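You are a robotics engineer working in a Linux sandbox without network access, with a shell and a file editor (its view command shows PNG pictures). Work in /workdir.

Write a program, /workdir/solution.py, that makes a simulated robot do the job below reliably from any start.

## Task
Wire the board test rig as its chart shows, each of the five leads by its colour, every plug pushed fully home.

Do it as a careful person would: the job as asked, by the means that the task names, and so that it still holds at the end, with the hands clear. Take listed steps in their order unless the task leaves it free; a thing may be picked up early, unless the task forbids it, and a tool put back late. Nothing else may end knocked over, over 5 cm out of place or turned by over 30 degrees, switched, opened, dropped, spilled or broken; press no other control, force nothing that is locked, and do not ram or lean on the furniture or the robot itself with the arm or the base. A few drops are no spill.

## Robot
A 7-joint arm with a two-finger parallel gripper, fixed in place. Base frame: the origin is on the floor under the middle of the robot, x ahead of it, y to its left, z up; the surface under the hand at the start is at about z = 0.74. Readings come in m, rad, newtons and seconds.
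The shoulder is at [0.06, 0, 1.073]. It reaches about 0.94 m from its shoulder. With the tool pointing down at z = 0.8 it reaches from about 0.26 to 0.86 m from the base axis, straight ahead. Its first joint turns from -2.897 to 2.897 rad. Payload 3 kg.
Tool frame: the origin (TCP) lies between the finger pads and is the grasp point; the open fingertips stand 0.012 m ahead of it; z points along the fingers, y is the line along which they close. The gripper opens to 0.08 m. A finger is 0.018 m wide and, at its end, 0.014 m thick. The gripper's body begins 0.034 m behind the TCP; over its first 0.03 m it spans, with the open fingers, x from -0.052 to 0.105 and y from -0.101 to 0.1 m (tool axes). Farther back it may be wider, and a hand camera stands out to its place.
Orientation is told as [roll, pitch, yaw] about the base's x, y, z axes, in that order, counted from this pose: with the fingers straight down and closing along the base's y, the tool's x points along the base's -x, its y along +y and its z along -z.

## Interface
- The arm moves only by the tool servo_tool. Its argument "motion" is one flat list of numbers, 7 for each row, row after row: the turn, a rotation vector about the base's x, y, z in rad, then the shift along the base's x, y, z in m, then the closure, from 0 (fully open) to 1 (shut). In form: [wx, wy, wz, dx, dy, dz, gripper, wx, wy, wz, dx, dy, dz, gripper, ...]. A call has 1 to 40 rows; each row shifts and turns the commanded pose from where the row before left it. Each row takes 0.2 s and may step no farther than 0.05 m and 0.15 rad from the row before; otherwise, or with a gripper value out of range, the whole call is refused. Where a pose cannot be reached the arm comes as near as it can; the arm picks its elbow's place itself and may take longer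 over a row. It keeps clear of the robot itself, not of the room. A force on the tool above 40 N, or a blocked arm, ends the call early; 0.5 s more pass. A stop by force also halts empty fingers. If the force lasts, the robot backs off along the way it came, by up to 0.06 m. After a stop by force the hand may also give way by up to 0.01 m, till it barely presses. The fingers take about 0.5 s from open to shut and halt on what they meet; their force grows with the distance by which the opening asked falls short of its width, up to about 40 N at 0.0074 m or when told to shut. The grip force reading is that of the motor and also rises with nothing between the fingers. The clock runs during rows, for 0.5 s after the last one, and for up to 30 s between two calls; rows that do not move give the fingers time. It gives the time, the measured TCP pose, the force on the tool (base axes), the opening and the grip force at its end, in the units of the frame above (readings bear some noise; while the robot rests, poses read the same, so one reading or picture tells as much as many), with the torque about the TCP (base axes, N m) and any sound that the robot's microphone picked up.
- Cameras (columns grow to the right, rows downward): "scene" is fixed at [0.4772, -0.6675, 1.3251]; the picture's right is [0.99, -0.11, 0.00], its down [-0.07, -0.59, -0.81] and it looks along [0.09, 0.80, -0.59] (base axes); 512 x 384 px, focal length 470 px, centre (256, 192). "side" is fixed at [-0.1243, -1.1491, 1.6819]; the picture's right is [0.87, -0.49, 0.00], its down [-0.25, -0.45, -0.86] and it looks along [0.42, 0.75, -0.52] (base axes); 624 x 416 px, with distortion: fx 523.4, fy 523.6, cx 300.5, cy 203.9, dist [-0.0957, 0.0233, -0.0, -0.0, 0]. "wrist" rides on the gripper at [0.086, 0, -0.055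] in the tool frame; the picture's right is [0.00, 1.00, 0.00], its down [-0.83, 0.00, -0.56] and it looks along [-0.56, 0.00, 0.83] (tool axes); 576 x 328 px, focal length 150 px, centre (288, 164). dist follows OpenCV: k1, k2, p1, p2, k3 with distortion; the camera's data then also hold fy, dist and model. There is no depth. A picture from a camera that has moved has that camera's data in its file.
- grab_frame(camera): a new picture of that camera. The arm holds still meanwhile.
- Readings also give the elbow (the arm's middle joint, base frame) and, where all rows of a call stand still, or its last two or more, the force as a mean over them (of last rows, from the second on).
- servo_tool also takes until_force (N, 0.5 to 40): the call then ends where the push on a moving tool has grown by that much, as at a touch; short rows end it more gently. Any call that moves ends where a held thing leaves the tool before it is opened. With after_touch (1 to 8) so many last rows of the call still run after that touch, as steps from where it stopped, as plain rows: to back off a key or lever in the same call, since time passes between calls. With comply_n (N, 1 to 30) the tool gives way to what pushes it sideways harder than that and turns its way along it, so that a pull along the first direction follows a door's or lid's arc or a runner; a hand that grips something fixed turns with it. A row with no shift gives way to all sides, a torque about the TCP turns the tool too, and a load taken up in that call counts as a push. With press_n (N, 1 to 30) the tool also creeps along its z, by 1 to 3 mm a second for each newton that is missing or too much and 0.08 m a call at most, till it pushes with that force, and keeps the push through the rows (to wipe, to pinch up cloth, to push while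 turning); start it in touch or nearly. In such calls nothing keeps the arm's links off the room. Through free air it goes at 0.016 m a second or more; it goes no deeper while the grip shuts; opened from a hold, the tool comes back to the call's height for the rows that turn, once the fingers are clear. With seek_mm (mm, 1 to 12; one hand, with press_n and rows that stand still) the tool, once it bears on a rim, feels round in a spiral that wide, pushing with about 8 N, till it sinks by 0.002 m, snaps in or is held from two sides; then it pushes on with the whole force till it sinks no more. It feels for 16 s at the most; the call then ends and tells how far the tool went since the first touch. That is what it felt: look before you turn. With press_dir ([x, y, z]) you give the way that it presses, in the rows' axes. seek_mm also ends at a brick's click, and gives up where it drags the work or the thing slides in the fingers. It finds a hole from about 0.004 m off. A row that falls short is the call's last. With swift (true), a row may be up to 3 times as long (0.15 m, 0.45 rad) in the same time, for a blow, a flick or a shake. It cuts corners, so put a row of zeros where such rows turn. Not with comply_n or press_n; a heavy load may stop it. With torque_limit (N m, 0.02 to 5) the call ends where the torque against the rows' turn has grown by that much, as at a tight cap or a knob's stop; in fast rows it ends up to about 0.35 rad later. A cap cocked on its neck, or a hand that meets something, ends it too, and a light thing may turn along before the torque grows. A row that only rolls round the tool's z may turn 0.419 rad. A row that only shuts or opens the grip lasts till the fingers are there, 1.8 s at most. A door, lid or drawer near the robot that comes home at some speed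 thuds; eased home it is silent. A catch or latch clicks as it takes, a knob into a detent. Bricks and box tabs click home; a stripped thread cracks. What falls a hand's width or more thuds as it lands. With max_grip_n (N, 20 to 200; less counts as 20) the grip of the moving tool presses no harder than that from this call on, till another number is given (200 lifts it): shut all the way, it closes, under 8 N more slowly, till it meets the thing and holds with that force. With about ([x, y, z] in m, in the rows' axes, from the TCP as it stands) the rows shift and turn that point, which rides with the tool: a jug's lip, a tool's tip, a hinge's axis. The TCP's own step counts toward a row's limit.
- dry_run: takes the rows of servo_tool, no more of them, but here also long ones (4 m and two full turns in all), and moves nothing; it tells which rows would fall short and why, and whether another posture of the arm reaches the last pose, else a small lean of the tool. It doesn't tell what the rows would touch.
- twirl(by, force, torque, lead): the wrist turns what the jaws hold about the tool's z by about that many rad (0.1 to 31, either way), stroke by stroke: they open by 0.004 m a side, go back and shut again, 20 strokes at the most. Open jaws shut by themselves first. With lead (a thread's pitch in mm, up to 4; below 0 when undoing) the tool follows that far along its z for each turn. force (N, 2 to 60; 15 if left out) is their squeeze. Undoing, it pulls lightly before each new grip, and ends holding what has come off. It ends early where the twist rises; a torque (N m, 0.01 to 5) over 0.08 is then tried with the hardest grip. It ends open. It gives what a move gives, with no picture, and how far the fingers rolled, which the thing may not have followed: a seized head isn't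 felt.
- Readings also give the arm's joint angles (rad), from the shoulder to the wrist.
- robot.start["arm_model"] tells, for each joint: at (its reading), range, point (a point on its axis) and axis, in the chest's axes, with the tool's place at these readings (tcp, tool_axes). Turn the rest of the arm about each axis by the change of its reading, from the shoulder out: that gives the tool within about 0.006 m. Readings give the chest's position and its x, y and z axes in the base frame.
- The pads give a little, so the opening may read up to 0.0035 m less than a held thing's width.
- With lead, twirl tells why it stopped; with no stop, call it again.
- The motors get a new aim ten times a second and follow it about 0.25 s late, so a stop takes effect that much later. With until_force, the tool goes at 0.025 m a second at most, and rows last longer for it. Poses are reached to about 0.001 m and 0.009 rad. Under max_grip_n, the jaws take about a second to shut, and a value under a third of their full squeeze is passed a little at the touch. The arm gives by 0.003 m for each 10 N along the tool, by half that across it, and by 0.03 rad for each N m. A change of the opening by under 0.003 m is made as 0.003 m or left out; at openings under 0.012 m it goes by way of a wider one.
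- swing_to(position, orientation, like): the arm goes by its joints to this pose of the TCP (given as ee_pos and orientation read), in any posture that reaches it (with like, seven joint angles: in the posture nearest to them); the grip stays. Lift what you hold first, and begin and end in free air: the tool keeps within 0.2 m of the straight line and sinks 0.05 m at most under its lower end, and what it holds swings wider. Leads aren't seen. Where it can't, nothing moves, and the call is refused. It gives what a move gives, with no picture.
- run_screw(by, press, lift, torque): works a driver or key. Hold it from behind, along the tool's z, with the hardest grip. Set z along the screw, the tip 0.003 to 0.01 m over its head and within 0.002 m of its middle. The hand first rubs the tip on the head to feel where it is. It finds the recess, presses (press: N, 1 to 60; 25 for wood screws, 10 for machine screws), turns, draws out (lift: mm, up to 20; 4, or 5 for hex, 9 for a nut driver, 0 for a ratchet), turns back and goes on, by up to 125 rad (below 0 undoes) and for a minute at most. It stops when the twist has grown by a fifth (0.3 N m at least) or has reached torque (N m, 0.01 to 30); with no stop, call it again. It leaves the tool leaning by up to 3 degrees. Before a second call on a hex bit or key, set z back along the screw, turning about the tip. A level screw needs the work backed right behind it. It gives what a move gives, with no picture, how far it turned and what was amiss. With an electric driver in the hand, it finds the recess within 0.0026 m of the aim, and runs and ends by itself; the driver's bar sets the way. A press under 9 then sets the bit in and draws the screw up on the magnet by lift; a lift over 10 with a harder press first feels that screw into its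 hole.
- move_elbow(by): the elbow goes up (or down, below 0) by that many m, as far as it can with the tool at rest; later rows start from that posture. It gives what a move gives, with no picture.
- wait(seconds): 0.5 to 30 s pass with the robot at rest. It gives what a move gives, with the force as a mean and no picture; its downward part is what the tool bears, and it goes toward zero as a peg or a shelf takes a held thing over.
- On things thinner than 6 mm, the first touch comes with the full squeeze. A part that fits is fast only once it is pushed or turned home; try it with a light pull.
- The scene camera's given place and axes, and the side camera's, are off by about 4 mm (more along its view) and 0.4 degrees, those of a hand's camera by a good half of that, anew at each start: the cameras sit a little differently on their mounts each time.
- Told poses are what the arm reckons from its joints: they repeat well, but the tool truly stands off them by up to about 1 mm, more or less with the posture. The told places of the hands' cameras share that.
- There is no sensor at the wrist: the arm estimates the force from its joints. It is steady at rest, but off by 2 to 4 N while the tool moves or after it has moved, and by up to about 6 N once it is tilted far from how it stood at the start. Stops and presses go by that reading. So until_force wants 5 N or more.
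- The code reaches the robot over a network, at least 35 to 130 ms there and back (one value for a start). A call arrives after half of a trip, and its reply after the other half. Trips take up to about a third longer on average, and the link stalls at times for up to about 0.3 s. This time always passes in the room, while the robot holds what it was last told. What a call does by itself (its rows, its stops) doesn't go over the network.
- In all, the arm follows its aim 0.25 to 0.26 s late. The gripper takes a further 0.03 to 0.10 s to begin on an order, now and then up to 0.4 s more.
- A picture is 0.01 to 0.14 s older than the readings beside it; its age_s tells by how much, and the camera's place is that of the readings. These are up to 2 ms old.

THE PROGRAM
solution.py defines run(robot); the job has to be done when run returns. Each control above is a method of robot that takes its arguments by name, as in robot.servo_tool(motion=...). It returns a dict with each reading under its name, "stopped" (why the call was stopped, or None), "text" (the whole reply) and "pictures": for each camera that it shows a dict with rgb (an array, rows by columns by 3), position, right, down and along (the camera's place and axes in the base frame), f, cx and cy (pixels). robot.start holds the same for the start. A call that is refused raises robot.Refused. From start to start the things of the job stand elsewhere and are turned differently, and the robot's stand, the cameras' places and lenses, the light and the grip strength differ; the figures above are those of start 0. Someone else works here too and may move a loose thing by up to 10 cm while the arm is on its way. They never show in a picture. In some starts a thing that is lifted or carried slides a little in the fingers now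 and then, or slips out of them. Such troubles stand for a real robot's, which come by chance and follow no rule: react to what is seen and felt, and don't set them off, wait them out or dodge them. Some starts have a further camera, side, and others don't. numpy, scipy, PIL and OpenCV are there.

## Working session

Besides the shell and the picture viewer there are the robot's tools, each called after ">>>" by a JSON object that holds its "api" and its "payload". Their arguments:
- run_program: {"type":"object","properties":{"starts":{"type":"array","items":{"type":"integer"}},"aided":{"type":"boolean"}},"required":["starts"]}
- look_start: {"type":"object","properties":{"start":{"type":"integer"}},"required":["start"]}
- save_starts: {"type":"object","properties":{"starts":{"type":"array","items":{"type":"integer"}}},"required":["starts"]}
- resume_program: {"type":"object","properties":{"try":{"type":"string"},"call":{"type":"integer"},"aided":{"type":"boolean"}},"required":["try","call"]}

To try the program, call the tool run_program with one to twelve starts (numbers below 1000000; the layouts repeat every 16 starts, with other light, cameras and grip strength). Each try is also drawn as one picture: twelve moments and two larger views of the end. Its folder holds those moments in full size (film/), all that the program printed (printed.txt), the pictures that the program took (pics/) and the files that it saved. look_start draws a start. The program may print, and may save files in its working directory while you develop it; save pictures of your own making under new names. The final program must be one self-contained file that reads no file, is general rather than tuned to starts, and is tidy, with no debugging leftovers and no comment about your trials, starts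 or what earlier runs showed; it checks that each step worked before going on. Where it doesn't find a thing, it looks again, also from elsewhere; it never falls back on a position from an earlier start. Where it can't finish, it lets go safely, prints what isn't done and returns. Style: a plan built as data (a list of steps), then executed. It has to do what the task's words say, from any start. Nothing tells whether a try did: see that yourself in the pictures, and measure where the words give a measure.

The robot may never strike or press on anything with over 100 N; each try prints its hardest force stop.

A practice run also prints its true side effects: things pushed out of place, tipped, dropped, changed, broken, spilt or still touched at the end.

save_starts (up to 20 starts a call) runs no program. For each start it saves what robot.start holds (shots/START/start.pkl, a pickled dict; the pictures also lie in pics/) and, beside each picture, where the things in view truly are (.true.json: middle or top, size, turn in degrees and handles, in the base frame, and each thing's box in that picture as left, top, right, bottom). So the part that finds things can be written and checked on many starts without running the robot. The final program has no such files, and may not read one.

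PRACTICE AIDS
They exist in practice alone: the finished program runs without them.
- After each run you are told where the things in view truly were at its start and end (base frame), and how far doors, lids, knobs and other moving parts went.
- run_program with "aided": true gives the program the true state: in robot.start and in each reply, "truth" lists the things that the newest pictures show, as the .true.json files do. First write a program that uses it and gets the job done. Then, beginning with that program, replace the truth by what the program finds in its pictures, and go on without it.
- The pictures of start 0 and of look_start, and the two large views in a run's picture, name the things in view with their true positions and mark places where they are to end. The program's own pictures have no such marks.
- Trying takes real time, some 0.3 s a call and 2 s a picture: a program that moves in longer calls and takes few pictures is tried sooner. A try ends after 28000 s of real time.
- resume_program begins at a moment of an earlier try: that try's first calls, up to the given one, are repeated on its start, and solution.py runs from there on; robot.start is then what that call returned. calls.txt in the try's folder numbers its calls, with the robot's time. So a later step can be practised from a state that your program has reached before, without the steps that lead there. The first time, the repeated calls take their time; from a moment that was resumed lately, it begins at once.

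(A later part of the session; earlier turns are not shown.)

```bash
cd /workdir && sed -n 300,600p src/h_job.py
```

```text
            raise Trouble("the lead snagged" if arm.stopped else "the arm fell short of its goal")

    def let_go(self, retreat):
        self.arm.grip(self.arm.opening + 0.006)
        self.held = None
        self.arm.go(self.arm.aim.shifted(retreat * 0.03), step=0.008)
        self.arm.go(self.arm.aim.shifted(retreat * 0.03 + UP * 0.02), step=0.015)

    def lay_down(self, near, urge=0.4):
        """Lay the held part on the bench, so that its plug can be taken for its socket."""
        *way, goal = self.planner.way_to_park(self.held, near, urge)
        self.carry(way)
        self.arm.move(goal, step=0.004, until_force=6)
        self.let_go(UP)

    def press_in(self, seat, hold, limit):
        """Push the plug along the socket's axis with up to limit (N), and ease off again.

        Gives how far the plug then stands out from its seat.
        """
        arm, along = self.arm, seat.axes[:, 0]
        home, idle = hold.pose_for(seat).point, arm.force
        log = []  # dev
        force = 0.0
        for _ in range(25):
            arm.nudge(along * np.clip((limit + 2 - force) / 3000, 0.0007, 0.003))
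            short, force = (home - arm.point) @ along, (idle - arm.force) @ along
            log.append(f'{short * 1000:.1f}:{force:.0f}' + '!' * ('out of reach' in arm.robot.last['text']))  # dev
            on_rim = seat.kind.name == "banana" and force > 9 and short > 0.0115
            if on_rim or force > limit or short < -0.004 or arm.stopped:
                break
        print('    push', ' '.join(log), '| side', ((arm.point - home) @ seat.axes * 1000).round(1)[1:], ((arm.force - idle) @ seat.axes).round()[1:])  # dev
        arm.ease_off(force)
        return short

    def feel_in(self, seat, hold):
        """Feel for the socket and push the pin into it. Gives how far the plug still stands out."""
        for left, above in PROBES:
            trial = seat.shifted(seat.axes @ (0.0, left * MM, above * MM))
            self.arm.settle(hold.pose_for(standing_off(trial, 0.003)))
            short = self.press_in(trial, hold, 21)
            if seat.kind.pin[0] - short > min(seat.kind.pin[0] - 0.002, 0.0065):
                return short
            self.arm.go(hold.pose_for(standing_off(trial, 0.003)), step=0.005)
        self.arm.go(hold.pose_for(standing_off(seat, 0.012)), step=0.005)
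        raise Trouble("the plug did not go in")

    def push_home(self, end, seat, hold, short):
        """With the fingers round a plug whose pin is in its socket, take hold anew and push till it goes no farther."""
        arm, along = self.arm, seat.axes[:, 0]
        self.held = None
        self.room.seated.pop(end, None)
        for _ in range(5):
            before = max(short, 0.0)
            plug = seat.shifted(-along * before)
            arm.grip(seat.width + 0.005)
            arm.go(arm.aim.shifted(along * ((hold.pose_for(plug).point - arm.point) @ along - 0.003)), step=0.005)
            arm.grip(0.0)
            if not arm.is_holding():
                self.strained.update(LEAD_IN[end].ends)
                raise Trouble("the plug is not in its socket")
            gripped = hold.as_gripped(arm, plug)
            short = self.press_in(seat, gripped, 26)
            if before - max(short, 0.0) < 0.0008:
                break
        if short > 0.003:
            arm.go(gripped.pose_for(standing_off(seat, 0.012)), step=0.004)
            self.held = Grasp(LEAD_IN[end], seat, hold=gripped)
            raise Trouble("the plug stuck on its way in")
        self.room.seated[end] = seat
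        self.strained.discard(end)
        self.let_go(-arm.axes[:, 2])

    def insert(self, ends):
        """Take the held plug to one of these sockets and push it home. Gives whether there was a way to one."""
        lead, hold = self.held.lead, self.held.hold
        for end in ends:
            carry = self.room.seat(end).kind == self.held.part.kind and self.planner.carry(self.held, end)
            if carry:
                seat, way = carry
                self.carry(way)
                self.arm.robot.tag = 'hand ' + lead.name; self.arm.look()  # dev
                self.arm.robot.note(lead, hold.plug_at(self.arm.pose, seat.kind), f'in hand {self.arm.opening} {end[1]} sw {math.degrees(wrap(2 * (seat.yaw - self.room.row.yaw)) / 2):.0f}')  # dev
                self.push_home(end, seat, hold, self.feel_in(seat, hold))
                return True
        return False

    def return_to(self, end):
        """Bring the open fingers round the plug that should be in this socket. Gives its seat and the hold."""
        arm, room = self.arm, self.room
        before = room.seated.pop(end)
        hold = working_holds(before.kind)[0]
        seats = self.planner.seats_for(end, hold, before.roll)
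        room.seated[end] = before
        arm.width = before.width + 0.005
        for seat in sorted(seats, key=lambda seat: abs(wrap(seat.yaw - before.yaw))):
            goal = hold.pose_for(seat.shifted(-seat.axes[:, 0] * 0.003))
            way = find_way(arm, room, goal.shifted(-goal.axes[:, 2] * 0.04), arm.width, 0.15, after=[goal])
            if way:
                arm.go(*way)
                arm.go(goal, step=0.003, until_force=12)
                return seat, hold
        raise Trouble("there is no way to the plug")

    def unplug(self, end):
        """Draw the plug out of this socket and keep hold of it."""
        arm = self.arm
        seat, hold = self.return_to(end)
        del self.room.seated[end]
        arm.grip(0.0)
        if not arm.is_holding():
            raise Trouble("the plug is not in its socket")
        self.held = Grasp(LEAD_IN[end], seat, hold=hold.as_gripped(arm, seat))
        arm.go(self.held.hold.pose_for(standing_off(seat, approach_gap(end))), step=0.004)

    def lay_out(self, lead):
        """Fetch a plug that is out of sight or reach: lift its lead by the other end and lay it on the open bench."""
        seated = [end for end in lead.ends if end in self.room.seated]
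        if not seated:
            raise Trouble("neither plug of the lead was found where the fingers can take it")
        self.unplug(seated[0])
        self.carry(self.planner.way_to_spread(self.held))
        self.held = replace(self.held, part=self.held.hold.plug_at(self.arm.aim, self.held.part.kind))
        self.lay_down(self.held.part.middle)

    def find(self, lead):
        if self.arm.is_wound_up():
            self.stand_clear()
        return self.eyes.find(lead)

    def shift_loose_plug(self, lead, is_astray, place, urge):
        """While the one loose plug of a lead is astray, lay it near this place (mm, in the row's axes)."""
        for _ in range(3 if sum(end in self.room.seated for end in lead.ends) == 1 else 0):
            grasp = self.planner.shifting_grasp([seen for seen in self.find(lead) if is_astray(seen.part.middle)])
            if not grasp:
                break
            self.pick_up(grasp)
            self.lay_down(self.room.row.point(place), urge)

    def in_front_of(self, point):
        return self.room.row.point((-130, (point - self.room.row.foot) @ self.room.row.axes[:, 1] / MM, 0))

    def back_off(self):
        """Draw the hand a little away from whatever it is near, on the freest way."""
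        arm, out = self.arm, -self.room.row.axes[:, 0]

        def freedom(direction):
            return sum(min(0.008, self.room.clearance(arm.aim.shifted(direction * by), arm.width))
                       for by in (0.01, 0.02, 0.03, 0.04))

        direction = max((-arm.axes[:, 2], UP, unit(UP + out), unit(0.3 * UP + out)), key=freedom)
        arm.move(arm.aim.shifted(direction * 0.04), step=0.008, until_force=12)

    def recover(self):
        """Lay whatever is held back near its place, and take the open hand up and back to its first posture."""
        arm = self.arm
        if self.held and arm.is_holding():
            try:
                self.lay_down(self.held.part.middle)
            except Trouble:
                arm.move(arm.aim.at_height(self.room.table + fingertip_drop(arm.aim.tilt) + 0.004), until_force=8)
        self.held = None
        arm.grip(max(arm.opening + 0.006, 0.016))
        if self.room:
            self.back_off()
        self.stand_clear()

    # the steps that a plan is made of

    def survey(self):
        if not self.room:
            self.room = survey(self.arm)
            self.eyes = Eyes(self.arm, self.room)
            self.planner = Planner(self.arm, self.room, self.eyes)
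            _pk.dump(({n:(p.foot,p.yaw) for n,p in self.room.placements.items()},self.arm.mount),open('rig.pkl','wb'))  # dev
            print('RIG', self.room.row.foot, round(math.degrees(self.room.row.yaw), 1))  # dev

    def connect(self, colour, *which):
        """Push the lead's loose plugs home in these of its two sockets; two alike go in this order."""
        lead, shifts = CHART[colour], 0
        for moves in itertools.count():
            open_ends = [lead.ends[k] for k in which if lead.ends[k] not in self.room.seated]
            ends = list({self.room.seat(end).kind: end for end in reversed(open_ends)}.values())[::-1]
            if not ends:
                return
            if moves == 12:
                raise Trouble("the plug does not stay where it can be taken")
            plugs = self.find(lead)
            cornered = [seen for seen in plugs if self.planner.is_cornered(seen)]
            first = self.planner.shifting_grasp(cornered) if shifts < 2 else None
            free = not first and (shifts > 1 or not any(seen.covered for seen in plugs))
            working = self.planner.working_grasp(plugs, ends) if free else None
            grasp = first or working or (shifts < 5 and self.planner.shifting_grasp(plugs))
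            if not grasp:
                self.lay_out(lead)
                shifts = 0
            elif self.pick_up(grasp) and working and self.insert(ends):
                shifts = 0
            else:
                self.lay_down(self.in_front_of(self.room.seat(ends[0]).shoulder))
                shifts += 1

    def draw_out(self, colour, place):
        """Take the lead's loose plug away from the instruments' fronts, where other leads are going to hang."""
        self.shift_loose_plug(CHART[colour], lambda point: self.room.gap(point) < 0.07, place, urge=0.8)

    def set_aside(self, colour, place):
        """Lay the lead's loose plug near this place, out of the other leads' way."""
        near = self.room.row.point(place)
        self.shift_loose_plug(CHART[colour], lambda point: np.linalg.norm(point - near) > 0.13, place, urge=2.5)

    def inspect(self, instrument):
        """Look at the plugs in an instrument's sockets. Push again those that were pulled at or are not seen home."""
        self.verified = {end for end in self.verified if end[0] != instrument}
        for upright in (False, True):
            ends = [end for end, seat in self.room.seated.items() if (end[0], seat.dip > 0) == (instrument, upright)]
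            doubtful = self.eyes.doubtful(ends) if ends else []
            for end in [end for end in ends if end in doubtful or end in self.strained]:
                self.strained.discard(end)
                self.push_home(end, *self.return_to(end), 0.0)
            self.verified.update(ends)

    def stand_clear(self):
        """Take the hand up and away from the rig, into the posture in which the arm began."""
        arm = self.arm
        for _ in range(4):
            way = find_way(arm, self.room, REST, arm.width, 0.2) if self.room else [REST]
            if way and arm.move(*way):
                return arm.unwind()
            if self.room:
                self.back_off()


# ---------------------------------------------------------------- the plan

REST = Pose(np.array([0.48, 0.0, 1.02]), 0.0)
ATTEMPTS, ROUNDS = 4, 5
INSPECTION = [("inspect", instrument) for instrument in ("hub", "tester", "board", "meter", "supply")]
PLAN = [
    ("survey",),
    ("connect", "black", 0),
    ("draw_out", "black", (-130, -50, 0)),
    ("connect", "red", 0, 1),
    ("set_aside", "black", (-220, 90, 0)),
    ("connect", "yellow", 1, 0),
    ("connect", "blue", 0, 1),
    ("connect", "white", 0, 1),
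    *INSPECTION,
    ("connect", "black", 0, 1),
    *INSPECTION,
    ("stand_clear",),
]


def carry_out(job, step):
    """Do one step of the plan, starting it anew after a trouble."""
    name, *arguments = step
    for _ in range(ATTEMPTS):
        print(name, *arguments, job.arm.robot.last['clock'])  # dev
        try:
            return getattr(job, name)(*arguments)
        except (Trouble, job.arm.robot.Refused) as trouble:
            print(f"Trouble in step {step}: {trouble}")
            job.recover()


def run(robot):
    robot = _Spy(robot)  # dev
    job = Wiring(robot)
    robot.w = job  # dev
    for rounds_left in reversed(range(ROUNDS)):
        for step in PLAN:
            before = job.plugs_in()
            carry_out(job, step)
            if not job.room or (rounds_left and job.plugs_in() < before):
                job.verified.clear()
                break
        missing = [f"{lead.name} lead in {' '.join(end)}" for end, lead in LEAD_IN.items() if end not in job.verified]
        if not missing:
            break
    print("Not done: " + "; ".join(missing) if missing else "All ten plugs are home.")
    print('END', robot.last['clock'], '\n.' + ' ' * 2500 + '.')  # dev
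```

```bash
cd /workdir && ls runs/027_start75 | head; cat runs/027_start75/printed.txt | grep -v '^\. \|hover\|try \|in hand' | cut -c1-220 | sed -n '/^connect white/,$p' | head -190
```

```text
calls.txt
film
film.png
pics
printed.txt
rig.pkl
solution.py
v000.pkl
v001.pkl
v002.pkl
connect white 0 1 1255.8
    find 0.84 small [-111, -330, 4] y66 d0 r0 #172 true-est [0.3, -0.4, 0.1] yaw -1 dip 0
    find 0.87 wide [-149, -313, 4] y65 d0 r0 #172 true-est [0.0, 0.3, -0.4] yaw 0 dip 0
    touch 0.2
    grip 0.012 39.0
    push 7.6:1 5.7:5 4.0:11 2.6:15 -0.6:13 -0.7:24 | side [-0.4 -0.6] [4. 6.]
    push -0.1:12 -0.3:22 -0.5:29 | side [-0.4  0.2] [4. 8.]
    find 0.86 wide [-149, -280, 4] y87 d0 r0 #181 true-est [0.2, -0.5, -0.4] yaw -0 dip 0
    shift grasp wide 0.0 skew 0.0 cov 0.0 46 160 [-1.7376  0.     12.7688]
    touch 3.7
    grip 0.0148 39.1
    aside [-180. -270.    4.] 0
    find 0.89 wide [-179, -268, 4] y98 d0 r0 #189 true-est [0.1, -1.2, -0.4] yaw 0 dip 0
    touch 0.3
    grip 0.0151 39.2
    push 10.9:1 8.3:2 7.0:8 5.2:10 1.0:7 0.3:16 0.4:29 | side [-0.4 -0.3] [4. 6.]
    push 0.4:13 0.5:23 0.1:29 | side [-0.5 -0.3] [6. 8.]
inspect hub 1472.7
    look white n2 0.86 out 0.5
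inspect tester 1483.2
    [short] [ 65.4232 -69.6187  38.7241] [1.3 0.5 0.3] [0.564, 1.302, -0.45, 0.492, 0.312, 1.484, -0.934] clock: 1485.0
ee_pos: [0.782, 0.3106, 0.8784]
orientation: [-0.002, 0.157, 1.302]
force: [1.3, 0.5, 0.3]
moment: [-0.12, 0.02, 0.05]
opening: 0.0799
g
Trouble in step ('inspect', 'tester'): the arm fell short of its goal
    [short] [ -2.2103  -3.3435 -20.008 ] [-0.2  0.6 -0.4] [0.543, 1.283, -0.384, 0.466, 0.244, 1.515, -0.92] clock: 1487.8
ee_pos: [0.7814, 0.3133, 0.8979]
orientation: [-0.005, 0.154, 1.304]
force: [-0.2, 0.6, -0.4]
moment: [-0.1, -0.13, -0.07]
opening: 0.07
inspect tester 1495.1
    [short] [ -2.6768  -3.3187 180.1241] [-0.7  1.8  0.5] [0.539, 1.04, -0.08, 0.55, 0.103, 1.707, 0.239] clock: 1499.4
ee_pos: [0.7139, 0.3769, 1.0198]
orientation: [-0.003, 0.157, 0.26]
force: [-0.7, 1.8, 0.5]
moment: [-0.22, -0.26, 0.06]
opening: 0.0799
Trouble in step ('inspect', 'tester'): the arm fell short of its goal
    [short] [ -6.4895  -2.7441 -28.8953] [-0.1  0.3  0.5] [0.525, 1.089, -0.061, 0.433, 0.098, 1.772, 0.244] clock: 1501.9
ee_pos: [0.7135, 0.3759, 1.0304]
orientation: [0.007, 0.155, 0.26]
force: [-0.1, 0.3, 0.5]
moment: [-0.13, -0.24, 0.13]
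opening: 0.0799

inspect tester 1507.8
    look blue n2 0.94 out 0.5
    look white n2 0.84 out 0.5
inspect board 1519.5
    look blue n2 0.93 out 1.0
    look yellow n2 0.92 out -0.5
inspect meter 1539.8
    look red n2 0.91 out -0.5
    look yellow n2 0.93 out -1.0
inspect supply 1549.3
    look black n2 0.62 out 5.0
    look red n2 0.95 out -0.5
    look black n3 0.62 out 5.0
    push -0.1:9 -0.2:16 -0.2:25 -0.2:29 | side [1.1 0.1] [-9.  6.]
connect black 0 1 1586.7
    find 0.65 banana [-28, -1, 6] y-82 d0 r0 #211 true-est [0.1, -0.3, 0.2] yaw -1 dip 0
    find 0.65 banana [-28, -1, 6] y-82 d0 r0 #222 true-est [0.1, -0.3, 0.2] yaw -1 dip 0
    shift grasp cable 0.068 skew -0.8 cov 0.0 79 180 [-8.   0.   7.1]
    grip 0.0 28.7
Trouble in step ('connect', 'black', 0, 1): the fingers closed on nothing
    [stop] 1698.7 stopped in row 6: the force on the tool passed its limit at  [0.9, -0.6, 3.8] [0.4333, 0.5887, 0.9163]
    [short] [-0.6 -1.8 -6.8] [ 1.4  1.8 -1.3] [0.276, -0.318, -0.279, 2.559, -0.099, 0.902, 0.073] clock: 1706.9
ee_pos: [0.4794, -0.0018, 1.0132]
orientation: [0.009, 0.011, -0.002]
force: [1.4, 1.8, -1.3]
mean force: [1.1, 1.22, -0.84]
moment: [-0
connect black 0 1 1711.9
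    find 0.50 banana [-28, -2, 9] y-82 d-5 r-20 #237 true-est [-0.9, 1.7, -3.6] yaw -1 dip 0
    spread 180 0
    aside [-180.    0.    6.] -30
    find 0.87 banana [-177, 1, 6] y1 d0 r0 #244 true-est [0.9, -0.3, 0.2] yaw -1 dip 0
    find 0.85 banana [-88, 48, 6] y-9 d0 r0 #247 true-est [0.2, 0.4, 0.2] yaw -0 dip 0
    touch 0.4
    grip 0.0112 38.9
    push 14.7:-0 11.8:2 9.6:4 6.2:4 5.0:9 3.9:14 1.9:18 1.7:23 | side [ 0.6 -0.7] [-6.  2.]
    push 1.6:10 1.4:16 1.2:25 1.2:27 | side [0.9 0.3] [-8.  5.]
    find 0.87 banana [-161, -7, 6] y-21 d0 r0 #256 true-est [0.6, 1.3, 0.2] yaw 0 dip 0
    touch 0.3
    grip 0.0113 38.9
    push 14.2:0 12.0:3 10.4:6 7.1:6 6.5:9 5.5:12 1.1:10 1.1:14 1.1:19 1.0:22 | side [ 0.1 -0.5] [-1.  7.]
    push 1.0:4 0.9:9 0.9:14 0.8:18 0.8:22 0.7:25 0.7:27 | side [ 0.1 -0. ] [-1. 10.]
inspect hub 2048.8
    look white n2 0.86 out 1.0
inspect tester 2061.2
    look blue n0 0.00 out 0.0
    look white n0 0.00 out 0.0
    look blue n0 0.00 out 0.0
    look white n0 0.00 out 0.0
Trouble in step ('inspect', 'tester'): there is no way to the plug
    [short] [ -3.1275  -5.5567 -38.8575] [-0.2  1.1 -0.5] [0.346, 1.367, 0.358, 0.447, -0.469, 1.459, -0.787] clock: 2066.3
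ee_pos: [0.7823, 0.3126, 0.8413]
orientation: [-0.004, 0.15, 1.305]
force: [-0.2, 1.1, -0.5]
moment: [-0.18, -0.16, 0.1]
opening: 0.0799
inspect tester 2074.2
    [short] [ -1.5768  -2.4187 179.3241] [ 1.   2.5 -0.9] [0.532, 1.072, -0.073, 0.494, 0.106, 1.73, 0.244] clock: 2078.7
ee_pos: [0.715, 0.3778, 1.019]
orientation: [0.004, 0.159, 0.256]
force: [1.0, 2.5, -0.9]
moment: [-0.5, 0.04, -0.07]
opening: 0.0799
gr
Trouble in step ('inspect', 'tester'): the arm fell short of its goal
    [short] [ -7.2779  -1.791  -34.595 ] [ 1.3  1.6 -1.5] [0.532, 1.056, -0.061, 0.51, 0.089, 1.728, 0.25] clock: 2080.7
ee_pos: [0.7138, 0.3778, 1.0239]
orientation: [-0.004, 0.155, 0.255]
force: [1.3, 1.6, -1.5]
moment: [-0.33, 0.05, -0.08]
opening: 0.079
inspect tester 2086.5
    look white n2 0.84 out 0.5
    look blue n2 0.94 out 0.5
inspect board 2098.2
    look blue n2 0.91 out 1.5
    look yellow n2 0.89 out -0.5
    look black n2 0.58 out -0.5
inspect meter 2118.2
    look red n2 -3.17 out -3.0
    look yellow n2 0.93 out -1.0
    look red n3 -3.17 out -3.0
Trouble in step ('inspect', 'meter'): the plug is not in its socket
inspect meter 2153.3
    look yellow n2 0.89 out 0.0
survey 2165.2
connect black 0 2165.2
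draw_out black (-130, -50, 0) 2165.2
connect red 0 1 2165.2
    find 0.92 banana [-90, 145, 10] y-70 d13 r-6 #278 true-est [0.5, 0.5, -1.8] yaw -179 dip 13
    shift grasp banana 0.0 skew 0.0 cov 0.0 18 0 [14.    0.   10.95]
    grip 0.0112 39.4
    aside [-180.   60.    6.] 0
    find 0.96 banana [-179, 60, 8] y-71 d10 r-3 #286 true-est [-0.5, 0.5, 0.4] yaw -179 dip 8
    grip 0.0113 39.1
    push 14.5:0 12.9:3 10.3:4 9.1:7 6.0:6 5.1:9 4.1:13 -0.1:10 -0.2:16 -0.2:20 -0.3:22 | side [ 0.2 -1.1] [1. 4.]
    push 0.0:5 -0.2:10 -0.3:16 -0.3:21 -0.3:24 -0.3:26 -0.4:28 | side [0.1 0.3] [4. 9.]
set_aside black (-220, 90, 0) 2319.4
connect yellow 1 0 2319.4
connect blue 0 1 2319.4
connect white 0 1 2319.4
inspect hub 2319.4
    look white n2 0.85 out 0.0
inspect tester 2330.6
    look white n2 0.87 out 0.5
    look blue n2 0.94 out 0.5
inspect board 2340.4
    look blue n2 0.92 out 1.0
    look yellow n2 0.90 out 0.0
    look black n2 0.60 out 0.0
inspect meter 2360.5
    look yellow n2 0.89 out 0.0
    look red n2 0.92 out 0.0
inspect supply 2369.9
    look red n2 0.92 out 1.0
    look black n2 0.64 out 4.5
    look black n3 0.64 out 4.5
    push -0.2:10 -1.4:14 -1.5:23 -1.5:29 | side [ 0.5 -0.3] [-8.  6.]
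    push -0.6:6 -1.9:11 -6.4:11 | side [0.2 0.2] [-4.  0.]
connect black 0 1 2425.3
inspect hub 2425.3
    look white n2 0.86 out 0.5
inspect tester 2441.5
    look white n2 0.86 out 0.5
    look blue n2 0.94 out 1.0
inspect board 2451.6
    look blue n2 0.92 out 1.0
    look yellow n2 0.90 out 0.0
    look black n2 0.56 out 0.5
inspect meter 2471.7
    [short] [2.729  4.6887 0.7273] [0.1 0.6 0. ] [1.337, 0.71, -0.325, 1.742, -0.375, 0.415, 1.182] clock: 2476.5
ee_pos: [0.4364, 0.6193, 0.8628]
orientation: [0.001, -0.482, 0.262]
force: [0.1, 0.6, 0.0]
mean force: [0.17, 0.54, -0.03]
moment: [-0.
    look yellow n2 0.89 out 0.5
    look red n2 0.93 out -0.5
inspect supply 2480.9
    look red n2 0.88 out 0.5
    look black n2 0.83 out 0.5
```

```bash
cd /workdir && cat src/c_room.py src/e_survey.py; cat dev_hook.py | head -120
```

```text
# ---------------------------------------------------------------- keeping clear of things

def block(xs, ys, zs, step=9):
    """Points (m) on the faces of a box whose extents are given in mm."""
    ticks = [np.linspace(low, high, math.ceil(abs(high - low) / step) + 1) for low, high in (xs, ys, zs)]
    grid = np.stack(np.meshgrid(*ticks, indexing="ij"), -1)
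    skin = np.ones(grid.shape[:3], bool)
    skin[1:-1, 1:-1, 1:-1] = False
    return grid[skin] * MM


def rings(*sections):
    """Points (m) on circles round the tool's z, given as (z, radius) in mm."""
    return np.array([heading(angle) * radius + UP * z for z, radius in sections
                     for angle in np.radians(np.arange(0, 360, 15))]) * MM


CAMERA_BODY = CAMERA_PLACE + block((-16, 16), (-14, 14), (-25, 1)) @ CAMERA_AXES
HAND_BODY = np.concatenate([
    block((-20, 20), (-102, 102), (-34, -55), 11), block((-31, 31), (-102, 102), (-58, -100), 16),
    block((-52, -30), (-16, 16), (-45, -81)), CAMERA_BODY,
    block((0, 88), (-30, 30), (-108, -150), 20) @ turn(UP * rad(135)),
    rings((-105, 46), (-125, 46), (-150, 70), (-180, 95), (-215, 100), (-260, 100))])
FINGER = np.concatenate([block((-9, 9), (0, 14), (12, -6), 6), block((-10, 10), (8, 27), (-20, -34))])


def finger_points(opening):
    finger = FINGER + (0.0, opening / 2, 0.0)
    return np.concatenate([finger, finger * (1, -1, 1)])


def cargo_points(hold, kind):
    """Points of a held plug in the tool's axes."""
    level = Pose(np.zeros(3), 0.0)
    plug = hold.plug_at(level, kind)
    return np.array([plug.point(ahead) for ahead in np.linspace(-kind.body[0], kind.pin[0], 6)]) @ level.axes


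@dataclass(frozen=True)
class Box:
    origin: np.ndarray
    axes: np.ndarray
    low: np.ndarray
    high: np.ndarray

    @classmethod
    def on(cls, placement, low, high):
        return cls(placement.foot, placement.axes, np.array(low) * MM, np.array(high) * MM)

    @classmethod
    def around(cls, plug):
        length, width, height = plug.kind.body
        return cls(plug.shoulder, plug.axes, -np.array([length + 0.012, width / 2, height / 2]),
                   np.array([0.0, width / 2, height / 2]))

    def distance(self, points):
        local = (points - self.origin) @ self.axes
        beyond = np.maximum(self.low - local, local - self.high)
        return np.linalg.norm(np.maximum(beyond, 0.0), axis=-1) + np.minimum(beyond.max(axis=-1), 0.0)

    def is_hit(self, place, rays, margin):
        """Which of the rays from place pass through the box."""
        start, inverse = (place - self.origin) @ self.axes, 1 / (rays @ self.axes + 1e-9)
        first, second = (self.low - margin - start) * inverse, (self.high + margin - start) * inverse
        return np.maximum(np.minimum(first, second).max(axis=-1), 0.0) < np.maximum(first, second).min(axis=-1)


class Room:
    """The bench, the instruments and the plugs that are already in their sockets."""

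    def __init__(self, placements):
        self.placements = placements
        self.row = placements["meter"]
        self.table = float(np.mean([placement.foot[2] for placement in placements.values()]))
        self.seated = {}
        self.fixtures = [Box.on(self.row, *CHART_BOX)]
        for name, placement in placements.items():
            depth, width, height = INSTRUMENTS[name].size
            case = (0, -width / 2, 0), (depth, width / 2, height)
            self.fixtures += [Box.on(placement, *extent) for extent in (case,) + INSTRUMENTS[name].juts]

    def seat(self, end, swivel=0.0):
        """The pose of a plug that is home in this socket. One that stands upright may be swivelled."""
        placement, socket = self.placements[end[0]], INSTRUMENTS[end[0]].sockets[end[1]]
        yaw, dip = (placement.yaw + math.pi + swivel, math.pi / 2) if socket.on_top else (placement.yaw, 0.0)
        return Plug(PLUG_KINDS[socket.kind], placement.point(socket.place), yaw, dip)

    def gap(self, points):
        """How near the points come to anything but the bench."""
        boxes = self.fixtures + [Box.around(plug) for plug in self.seated.values()]
        return min(box.distance(points).min() for box in boxes)

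    def clearance(self, pose, opening, cargo=None):
        """How near the hand, and what it holds, comes to anything. The fingers may go down to the bench."""
        parts = [HAND_BODY, finger_points(opening)] + ([] if cargo is None else [cargo])
        points = pose.point + np.concatenate(parts) @ pose.axes.T
        return min(self.gap(points), points[:len(HAND_BODY), 2].min() - self.table)

    def way_clear(self, poses, opening, cargo, margin):
        return all(self.clearance(pose, opening, cargo) >= margin
                   for start, end in zip(poses, poses[1:]) for pose in between(start, end, 0.015, 0.15))

    def routes(self, start, goal, opening, floor, cargo=None):
        """Clear ways up, across and down to goal that cross at least floor over the bench.

        The first rises and sinks upright; the later ones slant toward the robot, where the arm reaches higher.
        """
        ends = min(self.clearance(start, opening, cargo), self.clearance(goal, opening, cargo))
        margin, out = min(0.008, ends - 0.0015), -self.row.axes[:, 0]
        for slant in (0.0, 0.06, 0.15):
            for rise, pull in ((0, 0), (0.02, 0), (0, 0.05), (0.02, 0.05), (0.05, 0), (0.03, 0.1), (0.1, 0), (0.17, 0)):
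                height = max(start.point[2], goal.point[2], self.table + floor) + rise
                first, last = (pose.at_height(height).shifted(out * slant) for pose in (start, goal))
                way = [first, first.shifted(out * pull), last.shifted(out * pull), last, goal]
                if self.way_clear([start] + way, opening, cargo, margin):
                    yield way
                    break

# ---------------------------------------------------------------- finding the rig

def find_way(arm, room, goal, opening, floor, cargo=None, before=(), after=()):
    """A clear way to goal that the arm can follow, with these poses before and after it; or None."""
    ways = room.routes(before[-1] if before else arm.aim, goal, opening, floor, cargo)
    return next((way for way in ways if arm.can_reach(*before, *way, *after)), None)


def look_at(arm, room, target, yaw, slant, distance, floor=0.0):
    """A view of target, or None. It is taken from farther off or lower down where the hand has no room or reach."""
    for lower in (0.0, rad(18)):
        poses = (looking_at(target, yaw, slant + lower, distance + farther) for farther in span(0.0, 0.12, 0.01))
        pose = next((pose for pose in poses if room.clearance(pose, arm.width) > 0.012), None)
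        way = pose and find_way(arm, room, pose, arm.width, floor)
        if way:
            arm.go(*way)
            return arm.look()
    return None


def row_from(meter):
    return {name: Placement(meter.point((*model.row_place, 0)), meter.yaw) for name, model in INSTRUMENTS.items()}


def match_from_above(arm, name, guess, reach, turns):
    pose = looking_at(guess.point((30, 0, 30)), guess.yaw, rad(28), 0.3)
    if not arm.can_reach(pose):
        return 0.0, guess
    arm.go(pose)
    return match_top(arm.look(), INSTRUMENTS[name], guess, reach, turns, 1.5)


def find_row(arm):
    """Rough placements of all instruments, from the meter and the tester as seen from above."""
    for azimuth in (0.35, 0.0, 0.7, -0.35):
        arm.go(Pose(heading(azimuth) * 0.6 + UP * 1.08, azimuth, rad(-15)))
        guess = Placement(heading(azimuth) * 0.65 + UP * TABLE_Z, azimuth)
        score, meter = match_top(arm.look(), INSTRUMENTS["meter"], guess, 500, range(-70, 71, 5), 3.0)
        if score < 0.35:
            continue
        score, meter = match_from_above(arm, "meter", meter, 40, range(-8, 9))
        if score < 0.5:
            continue
        score, tester = match_from_above(arm, "tester", row_from(meter)["tester"], 21, (0,))
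        found, usual = tester.foot - meter.foot, np.array(INSTRUMENTS["tester"].row_place) * MM
        yaw = wrap(bearing(found) - bearing(usual))
        agrees = abs(np.linalg.norm(found) - np.linalg.norm(usual)) < 0.006 and abs(wrap(yaw - meter.yaw)) < rad(2.5)
        return row_from(Placement(meter.foot, yaw) if score > 0.25 and agrees else meter)
    raise Trouble("the rig was not found")


def socket_views(names, sides):
    """For each face that takes plugs: its instrument, its sockets' middle (mm), and a side and slant to see it from."""
    for name in names:
        model = INSTRUMENTS[name]
        for on_top in (True, False):
            places = [socket.place for socket in model.sockets.values() if socket.on_top == on_top]
            slant = 34 if on_top else 62 if model.size[2] > 60 else 50
            angles = [(side, slant) for side in sides] + ([(150, 0), (0, 55)] if on_top else [])
            for side, slant in angles if places else ():
                yield name, np.mean(places, axis=0), rad(side), rad(slant)


def survey(arm):
    """Measure every instrument by its sockets, and with them the camera's mount."""
    room, views = Room(find_row(arm)), []
    wanted = list(INSTRUMENTS)
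    for sides in ((-22, 22), (0, -35, 35), (-10, 10)):
        for name, middle, side, slant in socket_views(wanted, sides):
            placement = room.placements[name]
            views.append(look_at(arm, room, placement.point(middle), placement.yaw + side, slant, 0.135))
        placements = room.placements
        for reach in (9, 3):
            placements, arm.mount, counts = adjust([view for view in views if view], placements, arm.mount, reach)
        room = Room(placements)
        wanted = [name for name, count in counts.items() if count < 4]
        if not wanted:
            return room
    raise Trouble("the sockets of these were not found: " + ", ".join(wanted))


import pickle as _pk, time as _time
np.set_printoptions(precision=4,suppress=True,linewidth=200)
class _Spy:
    def __init__(s,r): s._r=r; s.start=r.start; s.Refused=r.Refused; s.n=0; s.last=r.start; s.truth=r.start.get('truth'); s.tag=''
    def __getattr__(s,k):
        f=getattr(s._r,k)
        def g(**a):
            d=f(**a)
            if k=='grab_frame':
                s.truth=d.get('truth'); P=d['pictures'][a['camera']]
                _pk.dump(dict(P=P,p=s.last['ee_pos'],ori=s.last['orientation'],o=s.last['opening'],q=s.last['joint angles'],truth=s.truth,tag=s.tag,t=s.last['clock']),open(f'v{s.n:03d}.pkl','wb')); s.n+=1
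            elif 'ee_pos' in d:
                s.last=d
                if d['stopped'] and ('as much as was asked' not in d['stopped'] or a.get('until_force',0)>7): print('    [stop]',d['clock'],d['stopped'][:60],d['force'],d['ee_pos'])
            return d
        return g

def truth_plugs(truth,lead):
    out=[]
    for t in truth or ():
        if t['name'].startswith(lead.name) and 'plug' in t['name']:
            kind=PLUG_KINDS['banana' if 'banana' in t['name'] else 'wide' if 'wide' in t['name'] else 'small']
            p=Plug(kind,np.array(t['centre']),rad(t['yaw']+90),rad(90-t['tilt']))
            out.append(p.shifted(p.axes[:,0]*(kind.body[0]+0.008-kind.pin[0])/2))
    return out
def centre(p): return p.point((p.kind.pin[0]-p.kind.body[0]-0.008)/2)
def _note(s,lead,p,txt):
    T=truth_plugs(s.truth,lead); row=s.w.room.row; out=''
    if T:
        t=min(T,key=lambda t:np.linalg.norm(centre(t)-centre(p)))
        out=f"true-est {((centre(t)-centre(p))@p.axes*1000).round(1).tolist()} yaw {math.degrees(wrap(t.yaw-p.yaw)):.0f} dip {math.degrees(t.dip):.0f}{'' if t.kind==p.kind else ' KIND'}"
    print(f"    {txt} {p.kind.name} {((p.middle-row.foot)@row.axes*1000).round().astype(int).tolist()} y{math.degrees(wrap(p.yaw-row.yaw)):.0f} d{math.degrees(p.dip):.0f} r{math.degrees(p.roll):.0f} #{s.n-1}",out)

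_Spy.note=_note
```

```bash
cd /workdir && cat runs/027_start75/printed.txt | grep -v '^\. \|hover\|try \|in hand\|^ee_pos\|^orient\|^force\|^moment\|push\|touch 0' | cut -c1-200 | sed -n '1,/^connect white/p' ; python3 show.py 027_start75 list | sed -n '200,240p'; cat show.py
```

```text
survey 0.0
RIG [0.4786 0.6047 0.7403] 44.8
connect black 0 91.5
    find 0.88 banana [-66, -59, 6] y-78 d0 r0 #25 true-est [0.2, 0.5, 0.2] yaw -0 dip 0
    find 0.78 banana [-25, -49, 6] y-78 d0 r0 #25 true-est [1.0, -0.1, 0.2] yaw -0 dip 0
    shift grasp cable 0.163 skew -0.8 cov 0.101 185 0 [8.  0.  7.1]
    grip 0.0032 39.0
    aside [-90. 240.   2.] -60
    find 0.86 banana [-196, 157, 6] y-137 d0 r0 #32 true-est [-0.0, -0.1, 0.2] yaw -0 dip 0
    find 0.77 banana [-25, -49, 6] y-80 d0 r0 #35 true-est [1.1, 0.2, 0.2] yaw 1 dip 0
    shift grasp cable 0.168 skew 0.0 cov 0.128 108 0 [8.  0.  7.1]
    grip 0.0025 38.3
    aside [-90. 330.   2.] 0
    find 0.85 banana [-197, 243, 6] y-144 d0 r0 #42 true-est [0.4, -0.5, 0.2] yaw 0 dip 0
    find 0.60 banana [-27, -2, 6] y-83 d0 r0 #45 true-est [0.3, -0.3, 0.2] yaw -1 dip 0
    shift grasp banana 0.0 skew 0.0 cov 0.0 1 0 [14.    0.    7.65]
    grip 0.0111 39.0
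    aside [-270.  240.    6.] 0
    find 0.84 banana [-271, 236, 6] y-173 d0 r0 #53 true-est [1.3, -0.9, 0.2] yaw -0 dip 0
    find 0.60 banana [-28, -2, 6] y-81 d0 r0 #56 true-est [-0.5, -0.6, 0.2] yaw -0 dip 0
    grip 0.0113 39.1
draw_out black (-130, -50, 0) 439.8
    find 0.64 banana [-28, -2, 6] y-82 d0 r0 #65 true-est [-0.3, -0.3, 0.2] yaw -0 dip 0
    find 0.63 banana [-28, -2, 6] y-82 d0 r0 #76 true-est [-0.1, -0.1, 0.2] yaw -0 dip 0
connect red 0 1 531.0
    find 0.95 banana [-135, 250, 6] y152 d0 r0 #83 true-est [1.5, -0.6, 0.2] yaw -0 dip 0
    find 0.95 banana [-87, 52, 6] y-122 d0 r0 #86 true-est [0.2, 0.0, 0.2] yaw 1 dip 0
    shift grasp banana 0.0 skew 0.0 cov 0.0 0 180 [-14.     0.     7.65]
    grip 0.0111 39.4
    aside [-240.  240.    6.] 0
    find 0.96 banana [-242, 239, 6] y160 d0 r0 #94 true-est [0.7, -0.4, 0.2] yaw -0 dip 0
    find 0.96 banana [-96, 52, 6] y-93 d0 r0 #97 true-est [-0.4, -0.0, 0.2] yaw -0 dip 0
    grip 0.0113 39.0
    find 0.96 banana [-243, 238, 6] y171 d0 r0 #106 true-est [0.8, -0.7, 0.2] yaw 0 dip 0
    grip 0.0112 38.6
set_aside black (-220, 90, 0) 818.5
    find 0.46 banana [11, 189, 25] y2 d-1 r-6 #115 true-est [3.7, -0.8, 0.1] yaw -2 dip -1
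    find 0.60 banana [-28, -1, 6] y-82 d0 r0 #118 true-est [0.0, -0.3, 0.2] yaw -1 dip 0
    find 0.65 banana [-28, -2, 6] y-82 d0 r0 #129 true-est [-0.2, -0.2, 0.2] yaw -0 dip 0
connect yellow 1 0 920.9
    find 0.96 banana [-99, -161, 6] y66 d0 r0 #136 true-est [1.6, -0.3, 0.2] yaw -0 dip 0
    find 0.95 banana [-137, -144, 6] y66 d0 r0 #136 true-est [1.6, -0.6, 0.2] yaw -0 dip 0
    grip 0.0113 38.8
    find 0.96 banana [-83, -160, 10] y164 d14 r9 #145 true-est [-0.2, -0.5, 0.7] yaw 32 dip 12
    grip 0.0111 39.4
connect blue 0 1 1103.7
    find 0.95 small [-40, -259, 4] y82 d0 r0 #154 true-est [1.5, -0.8, 0.1] yaw -0 dip 0
    find 0.96 wide [-82, -254, 4] y82 d0 r0 #154 true-est [1.0, -0.7, -0.4] yaw -0 dip 0
    touch -0.0
    grip 0.012 39.2
    find 0.96 wide [-105, -183, 4] y88 d0 r0 #163 true-est [1.2, -0.2, -0.4] yaw 0 dip 0
    grip 0.0151 38.7
connect white 0 1 1255.8
import sys,glob
from tools import *
# show.py RUN list | show.py RUN scale cols n1 n2 ...
run=sys.argv[1]
if sys.argv[2]=='list':
    last=None
    for f in sorted(glob.glob(f'runs/{run}/v*.pkl')):
        d=L(f)
        if d['tag']!=last: print(f[-7:-4],d['tag'],round(d['t']),end=' | ')
        last=d['tag']
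else:
    sc=float(sys.argv[2]); ims=[]
    for k in sys.argv[4:]:
        im=bgr(f'runs/{run}/v{int(k):03d}.pkl')
        if sc>1: 
            w=int(288/sc);h=int(150/sc); im=im[max(0,150-h):150+h,288-w:288+w]; im=up(im,sc)
        else: im=im[:290].copy()
        cv2.putText(im,k,(3,18),0,0.6,(0,255,0),2); ims.append(im)
    mont(ims,int(sys.argv[3]),'v/m.png')
```

```bash
cd /workdir && python3 show.py 027_start75 1 3 63 64 65 209 210 211
```

```text
(no output)
```

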